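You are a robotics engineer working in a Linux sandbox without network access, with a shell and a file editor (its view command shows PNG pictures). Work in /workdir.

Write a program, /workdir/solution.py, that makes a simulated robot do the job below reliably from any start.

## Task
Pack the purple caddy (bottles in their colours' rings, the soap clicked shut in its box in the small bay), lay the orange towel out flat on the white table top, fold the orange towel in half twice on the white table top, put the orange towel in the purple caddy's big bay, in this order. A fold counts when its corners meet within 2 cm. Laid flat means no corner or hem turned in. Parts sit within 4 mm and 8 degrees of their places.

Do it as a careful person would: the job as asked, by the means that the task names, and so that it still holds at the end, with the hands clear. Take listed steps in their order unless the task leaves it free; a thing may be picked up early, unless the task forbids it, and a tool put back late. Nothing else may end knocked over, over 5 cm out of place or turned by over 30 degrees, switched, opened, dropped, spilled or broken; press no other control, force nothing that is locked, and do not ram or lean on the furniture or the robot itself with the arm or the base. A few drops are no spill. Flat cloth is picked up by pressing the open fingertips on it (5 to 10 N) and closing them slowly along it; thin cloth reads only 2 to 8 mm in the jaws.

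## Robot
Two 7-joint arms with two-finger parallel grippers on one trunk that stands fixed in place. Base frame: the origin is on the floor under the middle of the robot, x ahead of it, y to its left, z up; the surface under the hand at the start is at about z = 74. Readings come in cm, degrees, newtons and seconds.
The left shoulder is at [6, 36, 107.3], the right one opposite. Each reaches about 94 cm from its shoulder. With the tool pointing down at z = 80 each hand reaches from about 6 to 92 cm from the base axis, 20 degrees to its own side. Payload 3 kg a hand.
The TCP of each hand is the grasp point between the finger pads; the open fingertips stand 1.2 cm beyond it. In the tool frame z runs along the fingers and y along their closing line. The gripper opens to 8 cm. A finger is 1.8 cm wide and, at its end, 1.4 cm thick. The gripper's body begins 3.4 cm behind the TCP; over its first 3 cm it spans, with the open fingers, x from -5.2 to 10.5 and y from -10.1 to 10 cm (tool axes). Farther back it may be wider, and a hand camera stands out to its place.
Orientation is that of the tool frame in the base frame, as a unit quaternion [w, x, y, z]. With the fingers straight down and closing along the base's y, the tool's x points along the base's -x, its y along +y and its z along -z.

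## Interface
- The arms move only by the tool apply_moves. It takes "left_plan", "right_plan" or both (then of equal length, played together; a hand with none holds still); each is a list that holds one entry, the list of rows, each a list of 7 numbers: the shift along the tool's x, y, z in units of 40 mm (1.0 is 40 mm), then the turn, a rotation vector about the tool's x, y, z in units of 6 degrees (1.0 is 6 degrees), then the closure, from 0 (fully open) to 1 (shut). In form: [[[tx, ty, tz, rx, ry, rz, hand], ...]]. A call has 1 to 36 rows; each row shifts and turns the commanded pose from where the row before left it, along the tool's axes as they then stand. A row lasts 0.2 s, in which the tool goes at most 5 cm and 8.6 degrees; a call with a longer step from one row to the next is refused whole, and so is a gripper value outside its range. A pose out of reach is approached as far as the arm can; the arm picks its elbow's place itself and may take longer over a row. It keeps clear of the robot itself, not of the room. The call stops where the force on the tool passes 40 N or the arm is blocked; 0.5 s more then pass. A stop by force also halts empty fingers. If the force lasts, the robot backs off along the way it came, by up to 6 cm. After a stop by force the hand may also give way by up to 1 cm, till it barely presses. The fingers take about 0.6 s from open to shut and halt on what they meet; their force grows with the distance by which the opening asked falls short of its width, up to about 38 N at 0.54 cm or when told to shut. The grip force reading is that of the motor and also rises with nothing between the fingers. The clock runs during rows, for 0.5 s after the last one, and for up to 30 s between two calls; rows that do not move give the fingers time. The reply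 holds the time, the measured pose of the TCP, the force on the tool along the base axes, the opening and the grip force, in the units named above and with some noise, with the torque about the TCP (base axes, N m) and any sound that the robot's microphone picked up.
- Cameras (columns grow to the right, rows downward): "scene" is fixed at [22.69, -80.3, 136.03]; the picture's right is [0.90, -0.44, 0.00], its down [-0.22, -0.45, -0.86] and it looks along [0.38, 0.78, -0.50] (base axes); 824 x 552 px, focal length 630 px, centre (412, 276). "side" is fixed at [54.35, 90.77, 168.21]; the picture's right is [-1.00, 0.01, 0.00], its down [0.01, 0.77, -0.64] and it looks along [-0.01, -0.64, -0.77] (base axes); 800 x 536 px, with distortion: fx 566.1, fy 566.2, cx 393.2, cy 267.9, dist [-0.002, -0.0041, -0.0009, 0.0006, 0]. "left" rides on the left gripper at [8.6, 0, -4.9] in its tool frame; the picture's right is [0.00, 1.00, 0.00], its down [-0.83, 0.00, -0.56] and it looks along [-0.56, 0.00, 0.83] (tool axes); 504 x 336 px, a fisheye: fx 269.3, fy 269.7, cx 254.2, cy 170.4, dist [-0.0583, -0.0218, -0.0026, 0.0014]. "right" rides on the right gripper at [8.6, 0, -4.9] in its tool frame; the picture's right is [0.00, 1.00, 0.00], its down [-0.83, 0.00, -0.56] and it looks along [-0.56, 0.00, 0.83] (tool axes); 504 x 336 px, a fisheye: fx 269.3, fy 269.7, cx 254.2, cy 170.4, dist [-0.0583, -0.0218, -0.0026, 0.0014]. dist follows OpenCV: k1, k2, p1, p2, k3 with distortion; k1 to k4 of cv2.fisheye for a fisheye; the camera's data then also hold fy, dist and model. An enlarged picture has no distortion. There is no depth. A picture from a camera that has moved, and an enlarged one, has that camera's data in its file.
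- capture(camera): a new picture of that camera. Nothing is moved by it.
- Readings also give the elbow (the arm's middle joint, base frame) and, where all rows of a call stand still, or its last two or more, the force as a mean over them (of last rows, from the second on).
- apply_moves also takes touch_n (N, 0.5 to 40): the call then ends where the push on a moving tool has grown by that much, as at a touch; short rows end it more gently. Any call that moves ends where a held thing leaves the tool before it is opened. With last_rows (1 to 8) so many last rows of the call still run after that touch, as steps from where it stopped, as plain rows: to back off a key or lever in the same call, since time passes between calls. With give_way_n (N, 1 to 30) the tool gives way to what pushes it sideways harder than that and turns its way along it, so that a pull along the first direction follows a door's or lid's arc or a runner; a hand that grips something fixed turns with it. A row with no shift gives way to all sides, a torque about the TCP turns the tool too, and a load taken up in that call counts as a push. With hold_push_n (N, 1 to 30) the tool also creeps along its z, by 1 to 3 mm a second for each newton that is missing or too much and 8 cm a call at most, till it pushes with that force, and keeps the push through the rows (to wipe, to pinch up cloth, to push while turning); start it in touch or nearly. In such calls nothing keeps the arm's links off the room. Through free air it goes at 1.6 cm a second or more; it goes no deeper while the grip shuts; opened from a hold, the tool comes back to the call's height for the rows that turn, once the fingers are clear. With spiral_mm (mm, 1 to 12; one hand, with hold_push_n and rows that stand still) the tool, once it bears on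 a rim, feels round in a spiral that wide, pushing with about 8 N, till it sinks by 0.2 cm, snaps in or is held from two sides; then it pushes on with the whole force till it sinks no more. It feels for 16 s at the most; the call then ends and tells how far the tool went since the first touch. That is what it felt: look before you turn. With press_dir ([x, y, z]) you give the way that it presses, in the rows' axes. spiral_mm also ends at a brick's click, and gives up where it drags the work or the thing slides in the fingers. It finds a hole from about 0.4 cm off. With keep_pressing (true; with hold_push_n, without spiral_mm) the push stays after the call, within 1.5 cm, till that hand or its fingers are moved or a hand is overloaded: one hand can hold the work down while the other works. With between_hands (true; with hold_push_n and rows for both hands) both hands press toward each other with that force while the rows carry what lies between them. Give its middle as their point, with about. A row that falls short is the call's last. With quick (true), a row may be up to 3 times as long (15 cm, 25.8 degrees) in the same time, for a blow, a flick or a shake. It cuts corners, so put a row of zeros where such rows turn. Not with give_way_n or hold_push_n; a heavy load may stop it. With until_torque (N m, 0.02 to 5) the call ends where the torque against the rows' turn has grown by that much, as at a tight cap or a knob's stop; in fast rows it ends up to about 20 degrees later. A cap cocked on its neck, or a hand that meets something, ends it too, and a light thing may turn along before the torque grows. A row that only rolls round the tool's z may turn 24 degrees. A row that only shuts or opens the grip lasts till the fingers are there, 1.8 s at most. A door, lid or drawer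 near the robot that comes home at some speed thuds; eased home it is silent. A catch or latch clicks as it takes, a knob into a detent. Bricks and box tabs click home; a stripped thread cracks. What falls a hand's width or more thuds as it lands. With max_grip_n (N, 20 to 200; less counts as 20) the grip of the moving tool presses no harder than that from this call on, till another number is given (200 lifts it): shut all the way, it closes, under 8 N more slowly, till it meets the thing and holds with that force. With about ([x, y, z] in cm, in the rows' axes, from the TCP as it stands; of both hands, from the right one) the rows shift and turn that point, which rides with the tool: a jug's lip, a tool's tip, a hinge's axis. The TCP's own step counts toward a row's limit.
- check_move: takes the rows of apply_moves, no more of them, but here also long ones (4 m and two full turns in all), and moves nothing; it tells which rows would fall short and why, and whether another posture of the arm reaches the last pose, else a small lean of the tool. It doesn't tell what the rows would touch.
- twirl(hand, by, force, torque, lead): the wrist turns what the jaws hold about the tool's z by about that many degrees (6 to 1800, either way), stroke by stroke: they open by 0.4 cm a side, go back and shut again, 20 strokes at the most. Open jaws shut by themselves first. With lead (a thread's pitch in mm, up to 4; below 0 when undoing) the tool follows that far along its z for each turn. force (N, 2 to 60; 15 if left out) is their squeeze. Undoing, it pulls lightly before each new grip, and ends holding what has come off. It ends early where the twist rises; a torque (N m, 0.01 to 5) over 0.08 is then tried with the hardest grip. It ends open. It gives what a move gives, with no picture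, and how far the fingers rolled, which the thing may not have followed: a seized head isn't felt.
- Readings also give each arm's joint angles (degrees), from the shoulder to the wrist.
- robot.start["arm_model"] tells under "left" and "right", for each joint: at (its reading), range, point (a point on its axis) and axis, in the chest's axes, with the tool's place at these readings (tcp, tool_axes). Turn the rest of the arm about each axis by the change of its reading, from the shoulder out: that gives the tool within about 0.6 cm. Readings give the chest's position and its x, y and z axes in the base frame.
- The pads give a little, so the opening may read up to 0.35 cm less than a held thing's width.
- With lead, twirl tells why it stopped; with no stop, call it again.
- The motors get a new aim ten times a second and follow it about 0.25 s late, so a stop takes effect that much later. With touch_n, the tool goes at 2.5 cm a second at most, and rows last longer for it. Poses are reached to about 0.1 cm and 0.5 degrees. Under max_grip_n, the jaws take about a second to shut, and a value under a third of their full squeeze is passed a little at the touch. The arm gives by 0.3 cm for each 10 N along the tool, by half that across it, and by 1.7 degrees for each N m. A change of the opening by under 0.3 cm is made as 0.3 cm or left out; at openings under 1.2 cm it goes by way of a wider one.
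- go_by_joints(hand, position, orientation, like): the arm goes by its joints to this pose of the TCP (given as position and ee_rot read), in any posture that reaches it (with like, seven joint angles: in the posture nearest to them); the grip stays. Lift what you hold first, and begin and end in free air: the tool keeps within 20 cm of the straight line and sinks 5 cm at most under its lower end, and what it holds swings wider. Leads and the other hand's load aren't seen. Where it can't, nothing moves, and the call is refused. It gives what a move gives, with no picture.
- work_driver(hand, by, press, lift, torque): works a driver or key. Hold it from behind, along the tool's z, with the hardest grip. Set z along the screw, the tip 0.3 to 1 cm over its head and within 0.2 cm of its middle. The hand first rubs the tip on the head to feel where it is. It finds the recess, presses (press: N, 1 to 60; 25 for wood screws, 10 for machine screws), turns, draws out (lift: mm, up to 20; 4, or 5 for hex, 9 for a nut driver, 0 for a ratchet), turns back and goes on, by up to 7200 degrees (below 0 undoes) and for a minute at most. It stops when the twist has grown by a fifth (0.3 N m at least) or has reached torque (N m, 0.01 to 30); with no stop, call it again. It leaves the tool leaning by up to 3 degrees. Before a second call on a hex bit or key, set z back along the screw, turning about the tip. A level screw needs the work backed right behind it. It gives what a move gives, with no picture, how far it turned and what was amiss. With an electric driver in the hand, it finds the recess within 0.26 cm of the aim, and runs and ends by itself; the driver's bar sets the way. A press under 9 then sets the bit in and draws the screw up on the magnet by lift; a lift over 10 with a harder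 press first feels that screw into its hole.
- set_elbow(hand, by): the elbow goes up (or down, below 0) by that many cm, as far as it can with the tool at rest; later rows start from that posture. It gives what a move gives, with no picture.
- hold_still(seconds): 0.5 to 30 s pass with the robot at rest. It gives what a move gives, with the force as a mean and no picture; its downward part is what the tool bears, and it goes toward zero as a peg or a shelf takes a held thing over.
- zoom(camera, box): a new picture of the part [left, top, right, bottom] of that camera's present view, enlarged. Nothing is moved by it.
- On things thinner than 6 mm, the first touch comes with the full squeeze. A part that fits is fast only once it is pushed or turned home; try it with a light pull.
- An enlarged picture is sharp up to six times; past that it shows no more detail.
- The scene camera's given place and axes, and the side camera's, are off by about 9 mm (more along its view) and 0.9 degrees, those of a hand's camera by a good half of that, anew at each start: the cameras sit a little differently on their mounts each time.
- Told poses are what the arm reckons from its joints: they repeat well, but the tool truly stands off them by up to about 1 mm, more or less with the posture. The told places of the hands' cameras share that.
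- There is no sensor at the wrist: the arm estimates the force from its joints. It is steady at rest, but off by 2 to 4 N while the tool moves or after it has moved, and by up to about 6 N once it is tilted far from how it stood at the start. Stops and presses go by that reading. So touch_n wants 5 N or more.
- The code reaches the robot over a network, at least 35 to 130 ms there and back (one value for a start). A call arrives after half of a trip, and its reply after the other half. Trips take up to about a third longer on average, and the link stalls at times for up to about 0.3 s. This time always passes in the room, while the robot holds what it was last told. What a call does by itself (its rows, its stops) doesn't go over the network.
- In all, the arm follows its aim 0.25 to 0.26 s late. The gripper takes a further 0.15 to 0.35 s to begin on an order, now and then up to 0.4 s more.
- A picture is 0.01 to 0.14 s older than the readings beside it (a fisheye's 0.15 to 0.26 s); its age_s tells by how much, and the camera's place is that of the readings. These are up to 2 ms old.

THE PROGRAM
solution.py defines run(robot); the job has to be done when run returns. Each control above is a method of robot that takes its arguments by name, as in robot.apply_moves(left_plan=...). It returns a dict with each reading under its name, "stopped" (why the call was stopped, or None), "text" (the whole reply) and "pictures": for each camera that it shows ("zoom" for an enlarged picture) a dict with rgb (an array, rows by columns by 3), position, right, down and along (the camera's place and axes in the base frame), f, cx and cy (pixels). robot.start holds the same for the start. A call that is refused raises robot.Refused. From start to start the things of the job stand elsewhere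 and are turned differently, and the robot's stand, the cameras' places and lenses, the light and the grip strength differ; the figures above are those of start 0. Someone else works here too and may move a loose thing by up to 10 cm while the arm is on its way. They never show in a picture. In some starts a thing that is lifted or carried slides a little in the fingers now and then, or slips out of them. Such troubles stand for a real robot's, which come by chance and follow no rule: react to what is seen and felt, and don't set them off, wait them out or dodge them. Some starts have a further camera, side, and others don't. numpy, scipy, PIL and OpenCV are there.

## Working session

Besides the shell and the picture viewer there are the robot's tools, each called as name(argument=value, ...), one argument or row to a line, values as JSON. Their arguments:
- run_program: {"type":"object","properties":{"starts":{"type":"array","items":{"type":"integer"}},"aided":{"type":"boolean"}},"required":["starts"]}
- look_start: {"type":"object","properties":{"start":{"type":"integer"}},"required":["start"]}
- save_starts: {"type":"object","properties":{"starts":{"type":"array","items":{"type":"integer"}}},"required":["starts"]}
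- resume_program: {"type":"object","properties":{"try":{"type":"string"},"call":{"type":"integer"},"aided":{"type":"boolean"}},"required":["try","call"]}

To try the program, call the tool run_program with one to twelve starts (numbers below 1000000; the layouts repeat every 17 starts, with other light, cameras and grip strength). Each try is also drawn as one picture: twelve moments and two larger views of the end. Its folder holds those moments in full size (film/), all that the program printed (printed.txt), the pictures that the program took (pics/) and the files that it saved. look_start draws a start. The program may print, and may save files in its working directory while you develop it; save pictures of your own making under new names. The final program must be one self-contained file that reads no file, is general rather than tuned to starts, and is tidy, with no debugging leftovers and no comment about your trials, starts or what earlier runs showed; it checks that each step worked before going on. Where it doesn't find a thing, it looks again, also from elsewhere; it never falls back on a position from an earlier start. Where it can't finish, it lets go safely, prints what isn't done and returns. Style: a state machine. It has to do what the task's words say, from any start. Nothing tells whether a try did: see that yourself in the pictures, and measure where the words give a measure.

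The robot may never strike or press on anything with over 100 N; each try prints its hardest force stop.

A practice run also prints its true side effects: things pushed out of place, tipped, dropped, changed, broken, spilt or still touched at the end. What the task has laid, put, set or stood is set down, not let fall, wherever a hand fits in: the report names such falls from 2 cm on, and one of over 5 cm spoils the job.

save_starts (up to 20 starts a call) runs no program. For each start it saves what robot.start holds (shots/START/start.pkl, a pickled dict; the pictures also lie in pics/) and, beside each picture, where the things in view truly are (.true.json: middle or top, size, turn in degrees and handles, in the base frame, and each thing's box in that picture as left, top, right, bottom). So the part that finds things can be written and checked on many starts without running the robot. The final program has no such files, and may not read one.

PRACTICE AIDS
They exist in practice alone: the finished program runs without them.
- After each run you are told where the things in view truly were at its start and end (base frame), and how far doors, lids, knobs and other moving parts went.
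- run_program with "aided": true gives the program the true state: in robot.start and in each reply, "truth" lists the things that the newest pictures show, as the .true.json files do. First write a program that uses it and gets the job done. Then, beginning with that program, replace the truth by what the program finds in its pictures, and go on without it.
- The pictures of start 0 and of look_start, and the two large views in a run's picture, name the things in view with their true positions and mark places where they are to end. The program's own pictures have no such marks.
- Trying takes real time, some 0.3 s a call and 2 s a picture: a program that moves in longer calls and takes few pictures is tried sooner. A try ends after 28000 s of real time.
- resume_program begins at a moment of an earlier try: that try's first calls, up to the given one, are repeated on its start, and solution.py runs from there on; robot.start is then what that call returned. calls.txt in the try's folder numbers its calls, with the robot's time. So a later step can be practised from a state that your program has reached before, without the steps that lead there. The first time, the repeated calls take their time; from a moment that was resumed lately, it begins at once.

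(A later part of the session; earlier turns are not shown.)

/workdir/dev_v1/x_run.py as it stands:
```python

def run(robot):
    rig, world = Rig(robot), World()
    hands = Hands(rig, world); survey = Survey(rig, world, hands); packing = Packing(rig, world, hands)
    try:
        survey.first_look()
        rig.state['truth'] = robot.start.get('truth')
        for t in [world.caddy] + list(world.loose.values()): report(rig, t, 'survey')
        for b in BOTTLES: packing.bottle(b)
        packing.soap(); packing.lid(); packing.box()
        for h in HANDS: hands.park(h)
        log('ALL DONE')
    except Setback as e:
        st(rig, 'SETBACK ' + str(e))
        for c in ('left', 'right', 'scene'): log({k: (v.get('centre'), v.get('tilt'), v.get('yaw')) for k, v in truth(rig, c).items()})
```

run_program(
  starts=[0,3,6,8,10,15],
  aided=true,
)

```text
start 0: the program ran to its end; ended at 722 s after 325 calls; force stops 0; side effects: bc towel is still touched; picture: runs/040_start0/film.png
truly, at the start (base frame, cm): soap box middle [48.9, 44.8, 75.8], turned 101.0 degrees; soap bar middle [59.1, 49.7, 75.7], turned 12.0 degrees; shampoo bottle middle [39.5, 53.9, 79.5], turned -143.0 degrees; rinse bottle middle [40.2, 32.2, 79.5], turned 154.0 degrees; soap box lid middle [60.2, 36.6, 75.3], turned 179.0 degrees; orange towel middle [62.9, 10.8, 76.5], its own corners [[58.4, 23.5, 75.6], [63.6, 11.7, 74.3], [70.8, -1.9, 74.3], [59.1, 18.1, 79.2]], 24% lying open; white table top top [68.5, 12.5, 74.0], turned -90.0 degrees; purple caddy's big bay top [61.4, -20.0, 74.5], turned -90.0 degrees; bath caddy middle [58.0, -20.0, 76.9], turned -90.0 degrees
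truly, at the end (base frame, cm): soap box middle [41.6, -13.8, 76.3], turned 90.0 degrees; soap bar middle [41.7, -13.7, 77.4], turned -91.0 degrees; shampoo bottle middle [41.7, -21.8, 80.0], turned 30.0 degrees; rinse bottle middle [41.6, -28.1, 80.0], turned 103.0 degrees; soap box lid middle [41.6, -13.8, 78.9], turned 90.0 degrees; orange towel middle [62.2, 42.5, 80.9], its own corners [[70.8, 50.1, 87.9], [64.2, 42.2, 76.8], [51.3, 37.1, 74.4], [68.6, 42.2, 74.3]], 14% lying open; white table top top [68.5, 12.5, 74.0], turned -90.0 degrees; purple caddy's big bay top [61.4, -20.0, 74.5], turned -90.0 degrees; floor fan vanes middle [68.8, 81.9, 99.0], turned to 0.0 degrees (shut 0.0, open 180.0); bath caddy middle [58.0, -20.0, 76.9], turned -90.0 degrees
truly, parts that move: floor fan vanes turns from 0 (shut) to 180 (open) degrees: 0 at the start, 0 to 0 on the way, 0 at the end
end 13

start 3: the program ran to its end; ended at 696 s after 331 calls; force stops 0; side effects: bc towel is still touched; picture: runs/040_start3/film.png
truly, at the start (base frame, cm): soap box middle [73.4, 23.1, 75.8], turned -35.0 degrees; soap bar middle [58.6, 8.7, 75.7], turned -72.0 degrees; shampoo bottle middle [54.7, 26.7, 79.5], turned -95.0 degrees; rinse bottle middle [56.0, 16.6, 79.5], turned 175.0 degrees; soap box lid middle [85.7, 10.8, 75.3], turned 31.0 degrees; orange towel middle [78.3, -13.0, 76.5], its own corners [[72.3, -1.7, 76.2], [79.3, -12.3, 74.3], [87.0, -24.9, 74.3], [73.7, -5.2, 78.3]], 23% lying open; purple caddy's big bay top [76.4, -45.0, 74.5], turned -90.0 degrees; bath caddy middle [73.0, -45.0, 76.9], turned -90.0 degrees
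truly, at the end (base frame, cm): soap box middle [56.4, -38.9, 76.3], turned 90.0 degrees; soap bar middle [56.4, -39.0, 77.4], turned 90.0 degrees; shampoo bottle middle [56.7, -46.7, 80.0], turned -163.0 degrees; rinse bottle middle [56.6, -52.9, 80.0], turned 113.0 degrees; soap box lid middle [56.4, -38.9, 79.0], turned -90.0 degrees; orange towel middle [76.4, -27.2, 81.4], its own corners [[81.5, -34.4, 87.3], [79.9, -30.4, 75.1], [66.3, -21.9, 74.3], [79.0, -32.6, 89.1]], 18% lying open; white table top top [83.5, -12.5, 74.0], turned -90.0 degrees; purple caddy's big bay top [76.4, -45.0, 74.5], turned -90.0 degrees; bath caddy middle [73.0, -45.0, 76.9], turned -90.0 degrees
truly, parts that move: floor fan vanes turns from 0 (shut) to 180 (open) degrees: 0 at the start, 0 to 0 on the way, 0 at the end
end 13

start 6: the program ran to its end; ended at 786 s after 352 calls; force stops 0; side effects: bc towel is still touched; picture: runs/040_start6/film.png
truly, at the start (base frame, cm): soap box middle [67.6, 23.7, 75.8], turned -76.0 degrees; soap bar middle [82.2, 33.5, 75.7], turned -1.0 degrees; shampoo bottle middle [75.3, 25.9, 79.5], turned 147.0 degrees; rinse bottle middle [52.7, 39.6, 79.5], turned -130.0 degrees; soap box lid middle [58.0, 23.7, 75.3], turned -180.0 degrees; orange towel middle [62.5, 0.9, 76.4], its own corners [[56.3, 12.2, 75.8], [63.2, 1.4, 74.3], [71.8, -10.8, 74.4], [57.4, 8.7, 78.6]], 24% lying open; white table top top [78.5, 2.5, 74.0], turned -90.0 degrees; purple caddy's big bay top [71.4, -30.0, 74.5], turned -90.0 degrees; bath caddy middle [68.0, -30.0, 76.9], turned -90.0 degrees
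truly, at the end (base frame, cm): soap box middle [51.6, -23.7, 76.3], turned -89.0 degrees; soap bar middle [51.6, -23.7, 77.4], turned -89.0 degrees; shampoo bottle middle [51.6, -31.7, 80.0], turned 143.0 degrees; rinse bottle middle [51.7, -38.2, 80.0], turned 152.0 degrees; soap box lid middle [51.6, -23.7, 78.9], turned 91.0 degrees; orange towel middle [66.9, 18.7, 74.9], its own corners [[71.2, -8.0, 75.8], [55.3, 9.0, 76.6], [71.7, 42.5, 75.7], [52.4, 30.3, 74.7]], 52% lying open; white table top top [78.5, 2.5, 74.0], turned -90.0 degrees; purple caddy's big bay top [71.4, -29.9, 74.5], turned -90.0 degrees; floor fan vanes middle [78.8, 71.9, 99.0], turned to 0.0 degrees (shut 0.0, open 180.0); bath caddy middle [68.0, -29.9, 76.9], turned -90.0 degrees
truly, parts that move: floor fan vanes turns from 0 (shut) to 180 (open) degrees: 0 at the start, 0 to 0 on the way, 0 at the end
end 13

start 8: the program ran to its end; ended at 765 s after 366 calls; force stops 0; side effects: bc towel is still touched; picture: runs/040_start8/film.png
truly, at the start (base frame, cm): soap box middle [47.4, 31.8, 75.8], turned -178.0 degrees; soap bar middle [65.4, 31.4, 75.7], turned 62.0 degrees; shampoo bottle middle [41.7, 23.7, 79.5], turned -35.0 degrees; rinse bottle middle [74.3, 21.0, 79.5], turned -52.0 degrees; soap box lid middle [59.6, 20.2, 75.3], turned 133.0 degrees; orange towel middle [57.5, -3.5, 76.6], its own corners [[57.6, 10.0, 74.8], [58.8, -2.9, 74.3], [61.7, -17.4, 74.5], [50.7, -0.8, 74.3]], 23% lying open; white table top top [73.5, -2.5, 74.0], turned -90.0 degrees; purple caddy's big bay top [66.4, -35.0, 74.5], turned -90.0 degrees; bath caddy middle [63.0, -35.0, 76.9], turned -90.0 degrees; floor fan vanes middle [73.8, 66.9,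 99.0], turned to 0.0 degrees (shut 0.0, open 180.0)
truly, at the end (base frame, cm): soap box middle [46.7, -28.8, 76.3], turned 90.0 degrees; soap bar middle [46.8, -28.7, 77.4], turned 90.0 degrees; shampoo bottle middle [46.7, -36.8, 80.0], turned -101.0 degrees; rinse bottle middle [46.7, -43.2, 80.0], turned -130.0 degrees; soap box lid middle [46.7, -28.8, 78.9], turned 90.0 degrees; orange towel middle [57.7, 17.9, 77.5], its own corners [[41.6, -1.7, 75.9], [52.8, 16.8, 74.2], [69.7, 35.3, 89.5], [69.5, 27.5, 74.6]], 34% lying open; white table top top [73.5, -2.5, 74.0], turned -90.0 degrees; purple caddy's big bay top [66.4, -35.0, 74.5], turned -90.0 degrees; floor fan vanes middle [73.8, 66.9, 99.0], turned to 0.0 degrees (shut 0.0, open 180.0); bath caddy middle [63.0, -35.0, 76.9], turned -90.0 degrees
truly, parts that move: floor fan vanes turns from 0 (shut) to 180 (open) degrees: 0 at the start, 0 to 0 on the way, 0 at the end
end 13

start 10: the program ran to its end; ended at 784 s after 344 calls; force stops 0; side effects: none; picture: runs/040_start10/film.png
truly, at the start (base frame, cm): soap box middle [36.3, 16.4, 75.8], turned 89.0 degrees; soap bar middle [48.9, 10.4, 75.7], turned -120.0 degrees; shampoo bottle middle [27.6, 19.6, 79.5], turned 165.0 degrees; rinse bottle middle [61.0, 9.2, 79.5], turned -73.0 degrees; soap box lid middle [33.1, 4.7, 75.3], turned -167.0 degrees; orange towel middle [50.8, -20.5, 76.6], its own corners [[43.9, -11.3, 74.8], [51.8, -19.5, 74.3], [60.9, -31.7, 74.3], [45.8, -13.0, 78.8]], 22% lying open; white table top top [58.5, -17.5, 74.0], turned -90.0 degrees; purple caddy's big bay top [51.4, -50.0, 74.5], turned -90.0 degrees; bath caddy middle [48.0, -50.0, 76.9], turned -90.0 degrees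; floor fan vanes middle [58.8, 51.9, 99.0], turned to 0.0 degrees (shut 0.0, open 180.0)
truly, at the end (base frame, cm): soap box middle [31.6, -43.9, 76.3], turned -91.0 degrees; soap bar middle [31.8, -43.8, 77.4], turned 90.0 degrees; shampoo bottle middle [31.7, -51.8, 80.0], turned 157.0 degrees; rinse bottle middle [31.6, -58.0, 80.0], turned -162.0 degrees; soap box lid middle [31.7, -43.9, 79.0], turned 89.0 degrees; orange towel middle [53.5, -2.7, 74.7], its own corners [[42.2, -25.9, 74.7], [56.4, -12.3, 74.3], [63.1, 17.7, 74.3], [42.7, 18.9, 74.3]], 77% lying open; white table top top [58.5, -17.5, 74.0], turned -90.0 degrees; purple caddy's big bay top [51.4, -50.0, 74.5], turned -90.0 degrees; bath caddy middle [48.0, -50.0, 76.9], turned -90.0 degrees; floor fan vanes middle [58.8, 51.9, 99.0], turned to 0.0 degrees (shut 0.0, open 180.0)
truly, parts that move: floor fan vanes turns from 0 (shut) to 180 (open) degrees: 0 at the start, 0 to 0 on the way, 0 at the end
end 13

start 15: the program ran to its end; ended at 663 s after 303 calls; force stops 3, the hardest at 40 N; side effects: fan was pushed out of place; fan is still touched; bc towel is still touched; picture: runs/040_start15/film.png
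truly, at the start (base frame, cm): soap box middle [51.3, 28.7, 75.8], turned -12.0 degrees; soap bar middle [67.0, 23.4, 75.7], turned 162.0 degrees; shampoo bottle middle [27.6, 28.4, 79.5], turned 68.0 degrees; rinse bottle middle [29.6, 18.4, 79.5], turned -133.0 degrees; soap box lid middle [57.6, 16.2, 75.3], turned -97.0 degrees; orange towel middle [46.7, -7.3, 76.3], its own corners [[46.5, 5.0, 75.7], [47.6, -6.4, 74.3], [49.7, -22.5, 75.0], [46.2, 2.1, 77.8]], 25% lying open; white table top top [58.5, -7.5, 74.0], turned -90.0 degrees; purple caddy's big bay top [51.4, -40.0, 74.5], turned -90.0 degrees; floor fan vanes middle [58.8, 61.8, 99.0], turned to 0.0 degrees (shut 0.0, open 180.0); bath caddy middle [48.0, -40.0, 76.9], turned -90.0 degrees
truly, at the end (base frame, cm): soap box middle [31.9, -33.4, 76.3], turned 90.0 degrees; soap bar middle [31.9, -33.8, 77.4], turned -90.0 degrees; shampoo bottle middle [31.8, -41.8, 80.0], turned 83.0 degrees; rinse bottle middle [31.7, -47.9, 80.0], turned -158.0 degrees; soap box lid middle [31.9, -33.4, 78.9], turned 90.0 degrees; orange towel middle [73.7, 3.2, 95.8], its own corners [[68.9, 6.6, 89.3], [72.7, 28.1, 102.7], [71.6, -15.2, 103.9], [77.2, -15.7, 81.3]], 19% lying open; white table top top [58.5, -7.5, 74.0], turned -90.0 degrees; purple caddy's big bay top [51.4, -40.0, 74.5], turned -90.0 degrees; floor fan vanes middle [67.2, 51.7, 99.0], turned to 4.9 degrees (shut 0.0, open 180.0)
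truly, parts that move: floor fan vanes turns from 0 (shut) to 180 (open) degrees: 0 at the start, -0.4 to 4.9 on the way, 4.9 at the end
end 13
```

```bash
cd /workdir; ls; ls dev; cat tl.sh; cat tm.py; cat dev/towel.py
```

```text
__pycache__
build.sh
dev
dev_v1
fails.sh
lib.py
mont.py
pics
runs
shots
solution.py
start0
summ.py
tl.sh
tm.py
base0.py
cloth.py
core.py
dbg.py
hands.py
packing.py
plan.py
survey.py
things.py
towel.py
view.py
view_old.py
world.py
x_cloth.py
x_pack.py
x_run.py
x_run2.py
#!/bin/bash
# usage: tl.sh RUN START [width] : towel part of the log, shortened
sed -n '/PACKED/,$p' runs/$1_start$2/log.txt | sed -E 's/ J\[[^]]*\]//g; s/heard: snap//; s/ None$//; s/, /,/g' | cut -c1-${3:-200}
import sys,glob,cv2,numpy as np,os
# tm.py RUN kinds start... : the towel pictures of each start in a row (kinds: far|close|all)
rows=[]
for s in sys.argv[3:]:
    fs=sorted(glob.glob(f'runs/{sys.argv[1]}_start{s}/t[0-9]*.png'))
    fs=[f for f in fs if sys.argv[2]=='all' or sys.argv[2] in f]
    ims=[cv2.resize(cv2.imread(f)[60:, 20:400],(220,184),interpolation=cv2.INTER_AREA) for f in fs]
    for f,i in zip(fs,ims): cv2.putText(i,s+':'+os.path.basename(f)[1:3],(3,14),0,0.5,(0,0,255),2)
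    rows+=[ims[k:k+9] for k in range(0,len(ims),9)]
n=max(map(len,rows))
cv2.imwrite('/tmp/m.png',np.vstack([np.hstack(r+[r[0]*0]*(n-len(r))) for r in rows]))


# ----------------------------------------------------------- handling cloth

PINCH_OPENING = 6.5
PINCH_DEPTH = 4.0             # how far in from a tip the fingers take it
TOUCH_Z = CLOTH_Z + TIP       # the TCP's height with the fingertips on one layer
HOVER_Z = 89.0


class Fingers:
    """Looking at the towel, pinching it and letting go of it."""

    def __init__(self, rig, world, hands):
        self.rig, self.world, self.hands = rig, world, hands
        self.holding = []             # the hands that hold the towel, the older grip first

    @property
    def site(self):
        """Where the middle of the spread towel's near hem is to lie."""
        world = self.world
        return np.array([max(world.low[0] + 4.0, 41.0), (world.caddy.points[:, 1].max() + world.high[1]) / 2 + 1.5])

    def lookout(self, hand):
        pose = Pose(at(self.site + [TOWEL_WIDTH / 2, 18.0 * SIDE[hand]], 118.0), 0.0, np.array([-17.0, 0.0]))
        return pose.moved(unit(at(SHOULDER[hand] - pose.p, 0.0)) * max(3.0 - reach_margin(hand, pose), 0.0))

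    def travel(self, goals):
        """Brings the hands to these poses together."""
        rig, hands = self.rig, self.hands
        for hand in goals:
            if hands.parked(hand):
                rig.go({hand: GATE[hand]})
        rig.go({hand: hands.route(hand, goal) for hand, goal in goals.items()})

    def look(self, hand, z=CLOTH_Z):
        cloth = Cloth(self.rig.look(hand), self.world.low, self.world.high, z)
        show(self.rig, [cloth], 'far' if self.rig.aim[hand].p[2] > 95 else 'close')  # DBG
        return cloth

    def overview(self):
        """The towel from above the site, as the hand that has the better view sees it."""
        self.travel({hand: self.lookout(hand) for hand in HANDS})
        for hand in HANDS:
            self.rig.untwist(hand)
        return max((self.look(hand) for hand in HANDS),
                   key=lambda cloth: (cloth.whole, -norm(cloth.chart.view.p[:2] - cloth.border.mean(axis=0))))

    def pose_at(self, hand, xy, yaw):
        """The pose for a pinch there, leaned about the closing line where the reach needs it; None if there is none."""
        obstacles = self.world.obstacles()
        for angle in (0.0, 10.0, -10.0, 20.0, -20.0, 30.0, -30.0):
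            pose = unwound(hand, Pose(at(xy, TOUCH_Z), yaw, angle * direction(yaw)))
            if (min(reach_margin(hand, pose), reach_margin(hand, pose.at_height(FREE_Z))) > 0.7
                    and obstacles.clearance(hand_points(pose, PINCH_OPENING)) > 0.3):
                return pose
        return None

    def feel_down(self, hand, force, sink=0.0):
        """Lowers the fingertips on to the cloth, but never quite on to the bare table."""
        rig = self.rig
        floor = rig.aim[hand].raised(TABLE_Z + 0.2 - hand_points(rig.aim[hand], PINCH_OPENING)[:, 2].min())
        rig.move({hand: floor}, 0.35, touch_n=force)
        if sink:
            rig.move({hand: floor.at_height(max(rig.aim[hand].p[2] - sink, floor.p[2]))})

    def pinch(self, poses, opening=PINCH_OPENING):
        """Presses the open fingertips on the cloth and shuts them slowly along it."""
        rig = self.rig
        rig.opening.update({hand: opening for hand in poses})
        rig.go({hand: pose.raised(4.0) for hand, pose in poses.items()})
        for hand in poses:
            self.feel_down(hand, 7.0, 0.25)
        st(rig, 'pressed', poses)  # DBG
        self.holding += list(poses)
        for rows in (6, 2):
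            rig.grip({hand: 0.0 for hand in poses}, rows)
        st(rig, 'pinched', poses)  # DBG
        self.check_hold()

    def check_hold(self):
        for hand in self.holding:
            if self.rig.width(hand) < 0.12:
                raise Setback(f"the {hand} hand has no hold of the towel")

    def carry(self, stations, step=3.0):
        """Leads the hands with the towel through these stations, each a pose for every hand that moves."""
        self.rig.go({hand: [station[hand] for station in stations] for hand in stations[0]}, step)
        self.check_hold()

    def open(self, hands, opening=PINCH_OPENING, rows=4):
        self.rig.grip({hand: opening for hand in hands}, rows)
        self.rig.grip({hand: opening for hand in hands})
        self.holding = [hand for hand in self.holding if hand not in hands]

    def release(self, hands):
        """Sets the fingertips down, opens them along the cloth and draws them up."""
        rig = self.rig
        for hand in hands:
            self.feel_down(hand, 6.0)
        st(rig, 'set down', hands)  # DBG
        self.open(hands)
        rig.go({hand: [rig.aim[hand].raised(3.0), rig.aim[hand].at_height(HOVER_Z)] for hand in hands}, 2.0)
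        rig.opening.update({hand: FULL_OPENING for hand in hands})

    def forget_lost(self):
        """Opens and lifts the hands that have lost their hold."""
        rig = self.rig
        for hand in HANDS:
            if hand not in self.holding or rig.width(hand) < 0.12:
                self.open([hand], FULL_OPENING, 1)
                rig.go({hand: rig.aim[hand].at_height(max(rig.aim[hand].p[2], FREE_Z))})


DIAGONAL_GAP = 41.0           # from this far apart the hands hold opposite corners
HEM_GAP = 31.0                # and from this far the ends of a long hem
TWO_HAND_HANG, ONE_HAND_HANG = 110.0, 126.0      # heights at which the towel hangs free


class Spreading:
    """Lays the towel out. What hangs lowest is a corner, and trails flat when it is drawn over the table.
    So the hands take turns till they hold opposite corners, and from there get to the ends of a long hem."""

    def __init__(self, rig, world, fingers):
        self.rig, self.world, self.fingers = rig, world, fingers
        self.way = None               # with a long hem in the hands: toward which side it is laid

    def pose_for(self, hand, tip, turns=(0.0,)):
        poses = (self.fingers.pose_at(hand, tip.p + PINCH_DEPTH * tip.inward, heading(tip.inward) + spin) for spin in turns)
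        return next((pose for pose in poses if pose is not None), None)

    def take(self, tips, turns=(0.0,)):
        """Looks at each tip from close by and pinches it."""
        fingers = self.fingers
        fingers.travel({hand: self.pose_for(hand, tip, turns).at_height(HOVER_Z) for hand, tip in tips.items()})
        poses = {}
        for hand, tip in tips.items():
            near = [other for other in fingers.look(hand).tips() if norm(other.p - tip.p) < 4.5]
            poses[hand] = near and self.pose_for(hand, near[0], turns)
            if not poses[hand]:
                raise Setback("the towel is not where it was")
        fingers.pinch(poses)

    def free_hem(self, cloth):
        """The ends of a long hem that lies straight and open, for the left and the right hand; None if there is none."""
        corners = [tip for tip in cloth.tips() if 0.2 < tip.fill < 0.34]
        hems = []
        for left, right in ((a, b) for a in corners for b in corners if a.p[1] - b.p[1] > 15.0):
            along, length = unit(right.p - left.p), norm(right.p - left.p)
            square = all(0.5 < cosine < 0.87 for cosine in (left.inward @ along, -right.inward @ along))
            bow = max(cloth.gap(left.p + s * length * along) for s in np.linspace(0.1, 0.9, 9))
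            if 39.0 < length < 47.0 and square and bow < 2.5 and self.pose_for("left", left) and self.pose_for("right", right):
                hems.append((bow - length, {"left": left, "right": right}))
        return min(hems, key=lambda hem: hem[0])[1] if hems else None

    def begin(self, cloth):
        """Takes a long hem if one lies free, or else the sharpest tip."""
        hem = self.free_hem(cloth)
        log('   tips', [(tip.p, tip.fill) for tip in cloth.tips()], 'hem', hem and [t.p for t in hem.values()])  # DBG
        if hem is not None:
            self.take(hem)
            self.way = -np.sign(hem["left"].inward[0] + hem["right"].inward[0])
            return
        turns, middle = (0.0, 180.0), cloth.border.mean(axis=0)
        options = [(hand, tip) for tip in cloth.tips() for hand in HANDS if self.pose_for(hand, tip, turns)]
        if not options:
            raise Setback("no tip of the towel can be reached")
        hand, tip = min(options, key=lambda option: option[1].fill - 0.01 * norm(option[1].p - middle)
                        + 0.001 * abs(norm(option[1].p - SHOULDER[option[0]][:2]) - 55.0))
        self.fingers.travel({OTHER[hand]: self.aside(OTHER[hand])})
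        self.take({hand: tip}, turns)

    def aside(self, hand):
        """Where a hand waits while the other one works."""
        return Pose(np.array([32.0, SIDE[hand] * max(SIDE[hand] * self.fingers.site[1] + 34.0, 42.0), 108.0]), -45.0 * SIDE[hand])

    def trail(self):
        """Lets the towel hang from one hand, draws it over the table and takes the trailing corner with the other."""
        rig, fingers = self.rig, self.fingers
        holder, self.way = fingers.holding[0], None
        free, side = OTHER[holder], SIDE[holder]
        start, way = fingers.site + [0.0, -7.0 - 9.0 * side], unit([26.0, 36.0 * side])
        fingers.travel({free: self.aside(free)})
        path = [leaned_out(holder, at(start + far * way, z), heading(-way))
                for far, z in ((0.0, ONE_HAND_HANG), (18.0, TABLE_Z + 42.0), (44.0, TABLE_Z + 15.0))]
        fingers.carry([{holder: rig.aim[holder].toward(path[0], 0.0).at_height(max(rig.aim[holder].p[2], 100.0))}, {holder: path[0]}])
        rig.wait(1.0)
        fingers.carry([{holder: pose} for pose in path[1:]], 2.0)
        fingers.travel({free: Pose(at(start + 2.0 * way, 100.0), heading(way))})
        tips = [tip for tip in fingers.look(free).tips() if self.pose_for(free, tip) and norm(tip.p - path[-1].p[:2]) > 18.0]
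        if not tips:
            raise Setback("no corner of the towel trails")
        self.take({free: min(tips, key=lambda tip: tip.p @ way + 20.0 * tip.fill)})

    def abreast(self, x, z, gap):
        """Both hands over the site, facing each other."""
        y = self.fingers.site[1]
        return {hand: leaned_out(hand, [x, y + SIDE[hand] * gap / 2, z], -90.0 * SIDE[hand], 1.0) for hand in HANDS}

    def gap(self):
        return norm(self.rig.aim["left"].p - self.rig.aim["right"].p)

    def stretch(self, way):
        """Lifts the towel to where its laying begins and draws it taut; returns how far the hands are apart then."""
        rig, fingers = self.rig, self.fingers
        x = fingers.site[0] + TOWEL_WIDTH / 2 - way * 16.0
        lifted = {hand: rig.aim[hand].raised(8.0).moved(1.5 * unit(rig.aim[OTHER[hand]].p - rig.aim[hand].p)) for hand in HANDS}
        fingers.carry([lifted, self.abreast(x, TWO_HAND_HANG, np.clip(self.gap() - 5.0, 20.0, 32.0))])
        rig.move(self.abreast(x, TWO_HAND_HANG, 48.0), 0.5, touch_n=6.0)
        st(rig, f'stretched {self.gap():.1f}')  # DBG
        fingers.check_hold()
        return self.gap()

    def lay(self, way):
        """Draws the hanging towel on to the site, away from the robot or toward it."""
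        middle, gap = self.fingers.site[0] + TOWEL_WIDTH / 2, self.gap() - 1.0
        self.fingers.carry([self.abreast(middle + way * far, TABLE_Z + height, gap)
                            for far, height in ((-18.5, 28.0), (-11.5, 23.0), (6.5, 4.6), (10.5, 3.1))], 2.0)

    def change_corner(self):
        """With the towel laid from opposite corners: the older grip goes to the corner that trails on its side."""
        rig, fingers = self.rig, self.fingers
        free, keeper = fingers.holding
        fingers.release([free])
        fingers.travel({free: fingers.lookout(free)})
        kept = rig.aim[keeper].p[:2]
        tips = [tip for tip in fingers.look(free).tips() if tip.p[0] < kept[0] - 10.0 and self.pose_for(free, tip)]
        tips = [tip for tip in tips if 35.0 < norm(tip.p - kept) < 46.0 and tip.fill < 0.35]
        if tips:
            self.take({free: tips[0]})
            self.way = -1.0

    def step(self):
        """The next move with the towel in the hands."""
        fingers = self.fingers
        if len(fingers.holding) == 1:
            return self.trail()
        gap = self.stretch(self.way or 1.0)
        if self.way is not None and HEM_GAP < gap < DIAGONAL_GAP:
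            self.lay(self.way)
            fingers.release(HANDS)
        elif self.way is None and gap >= DIAGONAL_GAP:
            self.lay(1.0)
            self.change_corner()
        else:
            fingers.open(fingers.holding[:1], FULL_OPENING, 1)
```

```bash
cd /workdir; cat dev/cloth.py; cat dev/x_run.py; cat dev/dbg.py
```

```text
# ------------------------------------------------------------ seeing cloth

TOWEL_LENGTH, TOWEL_WIDTH = 45.0, 27.3
CLOTH_Z = TABLE_Z + 0.4


@dataclass(frozen=True, eq=False)
class Tip:
    """A point of the towel's outline. `fill` is the cloth's share of a circle round it: a quarter at a flat corner."""
    p: np.ndarray
    inward: np.ndarray
    fill: float


@dataclass(frozen=True, eq=False)
class Sheet:
    """Cloth that lies as a rectangle, or nearly. Its corners go round from near right by far right to near left."""
    corners: np.ndarray

    @property
    def centre(self):
        return self.corners.mean(axis=0)

    @property
    def ahead(self):
        return unit(self.corners[1] + self.corners[2] - 2.0 * self.centre)

    @property
    def left(self):
        return direction(heading(self.ahead) + 90.0)

    @property
    def sides(self):
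        """The lengths of the right, far, left and near side."""
        return np.linalg.norm(np.roll(self.corners, -1, axis=0) - self.corners, axis=1)

    def near(self, hand):
        return self.corners[3 if hand == "left" else 0]

    def far(self, hand):
        return self.corners[2 if hand == "left" else 1]


class Cloth:
    """The towel as one view shows it from above, taken to lie at height z."""

    def __init__(self, view, low, high, z=CLOTH_Z):
        self.chart = chart = Chart(view, low - 3.0, high + 3.0, 0.2, UP * z)
        parts = chart.parts(chart.mask("orange", 0.3), 5.0, 15.0)
        if not parts:
            raise Setback("the towel is not to be seen")
        on_table = ((chart.xy > low + 0.5) & (chart.xy < high - 0.5)).all(axis=2)
        both = parts[0] | self.cream(parts[0], on_table & chart.seen)
        self.mask = ndimage.binary_fill_holes(~chart.grown(~chart.grown(both, 0.7), 0.7))
        self.border = chart.border(self.mask)
        self.area = self.mask.sum() * chart.cell ** 2
        self.whole = not (chart.grown(self.mask, 1.0) & ~chart.seen).any()

    def cream(self, orange, table):
        """The stripes beside the orange: they are a little warmer in colour than the table near them."""
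        chart = self.chart
        red, _, blue = cv2.split(cv2.GaussianBlur(chart.rgb, (0, 0), 0.2 / chart.cell))
        warmth = (red - blue) / (red + blue + 1.0)
        beside = chart.grown(orange, 2.5)
        bare = (table & ~beside & (chart.saturation < 0.18)).astype(np.float32)
        total, weight = (cv2.GaussianBlur(image, (0, 0), 2.0 / chart.cell) for image in (warmth * bare, bare))
        cream = table & beside & ~orange & (warmth - total / (weight + 1e-4) > 0.033)
        return chart.grown(~chart.grown(~cream, 0.45), 0.45)

    def tips(self):
        """The points that stick out, the sharpest first."""
        chart, found = self.chart, []
        disc = chart.disc(4.0).astype(np.float32)
        fills = cv2.filter2D((self.mask | ~chart.seen).astype(np.float32), -1, disc / disc.sum())[chart.cells(self.border)]
        inside = chart.xy[self.mask]
        for k in np.argsort(fills):
            p = self.border[k]
            if fills[k] < 0.41 and all(norm(p - tip.p) > 5.0 for tip in found):
                near = inside[np.linalg.norm(inside - p, axis=1) < 5.0]
                found.append(Tip(p, unit(near.mean(axis=0) - p), float(fills[k])))
        return found

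    def corner(self, guess, outwards, reach=7.0):
        """Where the two hems meet that face these ways near the guess; None if they don't both show."""
        points = self.border[~self.chart.grown(~self.chart.seen, 0.6)[self.chart.cells(self.border)]]
        offsets = (points - guess) @ np.transpose(outwards)
        hems = [offsets[(offsets[:, 1 - k] > -reach) & (offsets[:, 1 - k] < -1.5) & (offsets[:, k] > offsets[:, 1 - k])
                        & (offsets[:, k] < reach), k] for k in (0, 1)]
        if min(len(hem) for hem in hems) < 8:
            return None
        return guess + np.array([np.median(hem) + self.chart.cell / 2 for hem in hems]) @ outwards

    def sheet(self):
        """The four-cornered shape round the towel."""
        *_, angle = cv2.minAreaRect(self.border.astype(np.float32))
        axes = np.array([direction(wrap(angle, 90.0) + quarter) for quarter in (0.0, 90.0)])
        corners = []
        for signs in ((-1, -1), (1, -1), (1, 1), (-1, 1)):
            outwards = axes * np.array(signs)[:, None]
            corner = (self.border @ outwards.T).max(axis=0) @ outwards
            for _ in range(2):
                found = self.corner(corner, outwards)
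                corner = corner if found is None else found
            corners.append(corner)
        return Sheet(np.array(corners))

    def gap(self, point):
        """How far this point is from the towel's outline."""
        return float(np.linalg.norm(self.border - point, axis=1).min())

def pack(rig, world, hands, survey):
    packing = Packing(rig, world, hands)
    survey.first_look()
    def box():
        for tol in (0.28, 0.35, 0.45):
            packing.box()
            if packing.check(survey.inspect_caddy(), tol): return
        raise Setback('box off')
    steps = [lambda: packing.bottle(BOTTLES[0]), lambda: packing.bottle(BOTTLES[1]), packing.soap, packing.lid, packing.click, box]
    fails, recover = 0, False
    while steps and fails < 6:
        try:
            if recover:
                for h in HANDS: hands.let_go(h)
                survey.review(); recover = False
                for t in [world.caddy] + list(world.loose.values()): report(rig, t, 'review')
            steps[0](); steps.pop(0)
        except Setback as e:
            fails += 1; recover = True
            st(rig, 'SETBACK ' + str(e), [h for h in HANDS if not hands.parked(h)])
            log('    truth', {k[:9]: (v.get('centre'), v.get('tilt')) for k, v in truth(rig).items() if 'tilt' in v})
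    log('PACKED' if not steps else 'PACKING FAILED', fails)
    return not steps

def run(robot):
    rig, world = Rig(robot), World()
    hands = Hands(rig, world); survey = Survey(rig, world, hands)
    if not pack(rig, world, hands, survey):
        print('PACKING FAILED'); return
    _pickle.dump((rig.mounts, world.low, world.high, world.caddy.p, world.caddy.yaw, world.rings), open('world.pkl', 'wb'))
    world.towel = []
    fingers = Fingers(rig, world, hands); spreading = Spreading(rig, world, fingers)
    looks = 0
    for k in range(14):
        try:
            if not fingers.holding:
                cloth = fingers.overview(); looks += 1
                if looks == 4 or cloth.area > 0.98 * TOWEL_LENGTH * TOWEL_WIDTH: break
                spreading.begin(cloth)
            else:
                spreading.step()
        except Setback as e:
            st(rig, 'SETBACK ' + str(e))
            fingers.forget_lost()
    print('end', k)

# ---- development helpers
import time as _time, pickle as _pickle
_T0 = _time.time()
def log(*a):
    print('[%4.0f]' % (_time.time() - _T0), *[_r(x) for x in a], flush=True, file=_LOG)
_LOG = open('log.txt', 'a') if __name__ != 'lib' else None
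def _r(x):
    if isinstance(x, np.ndarray): return np.round(x, 2).tolist()
    if isinstance(x, (list, tuple)): return [_r(y) for y in x]
    return round(float(x), 2) if isinstance(x, (float, np.floating)) else x
def truth(rig, cam='scene'):
    r = rig.robot.capture(camera=cam)
    return {t['name']: t for t in r.get('truth', [])}
def st(rig, tag, hands=HANDS):
    log(tag, rig.state['time_s'], *[f"{h[0]} {rig.state[h+'_position']} F{rig.state[h+'_force']} w{rig.width(h)} J{np.round(rig.state[h+'_joint angles']).astype(int).tolist()}" for h in hands], rig.sounds, rig.state.get('stopped') and rig.state['stopped'][:90])
_NAMES = {'red bottle': 'rinse bottle', 'green bottle': 'shampoo bottle', 'soap': 'soap bar', 'soap box': 'soap box', 'lid': 'soap box lid', 'caddy': 'bath caddy'}
def true_of(rig, name):
    return {t['name']: t for t in rig.state.get('truth') or []}.get(_NAMES.get(name, name))
def report(rig, thing, tag):
    t = thing and true_of(rig, thing.name)
    if not t: return
    c = thing.place(UP * t['size'][2] / 2)
    log('   error', thing.name, tag, c - t['centre'], 'yaw', 0. if thing.round else wrap(thing.yaw - t['yaw'] - 90 * (thing.name == 'caddy'), 180.), 'true tilt', t.get('tilt'), 'at', t['centre'])
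_SHOWN = [0]
def show(rig, cloths, tag):
    t = true_of(rig, 'orange towel')
    ims = []
    for c in cloths:
        ch = c.chart
        im = (ch.rgb * 1.1).clip(0, 255).astype(np.uint8) // np.where(ch.seen, 1, 2).astype(np.uint8)[..., None]
        im = np.ascontiguousarray(im)
        cv2.drawContours(im, cv2.findContours(c.mask.astype(np.uint8), cv2.RETR_LIST, 1)[0], -1, (0, 0, 0), 1)
        px = lambda xy: tuple(int(v) for v in ((np.asarray(xy) - ch.low) / ch.cell)[::-1])
        for tip in c.tips(): cv2.line(im, px(tip.p), px(tip.p + 4 * tip.inward), (0, 0, 255), 2)
        for k, p in enumerate(t['own_corners'] if t else []):
            cv2.circle(im, px(ch.cast(np.array([p], float))[0]), 5, [(255, 0, 0), (0, 200, 0), (0, 160, 255), (255, 0, 255)][k], 2)
        ims.append(im[::-1, ::-1])
    _SHOWN[0] += 1
    cv2.imwrite('t%02d_%s.png' % (_SHOWN[0], tag), np.hstack(ims)[..., ::-1])
    if tag != 'close' and not _SHOWN[1:]:
        c = list(cloths)[0]; s = c.sheet()
        log('  cloth', _SHOWN[0], tag, 'share', [c.area / TOWEL_LENGTH / TOWEL_WIDTH for c in cloths], 'sides', s.sides, 'gaps', [c.gap(p) for p in s.corners],
            'TRUE', t and (t.get('lies_open'), t['top_z']))
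```

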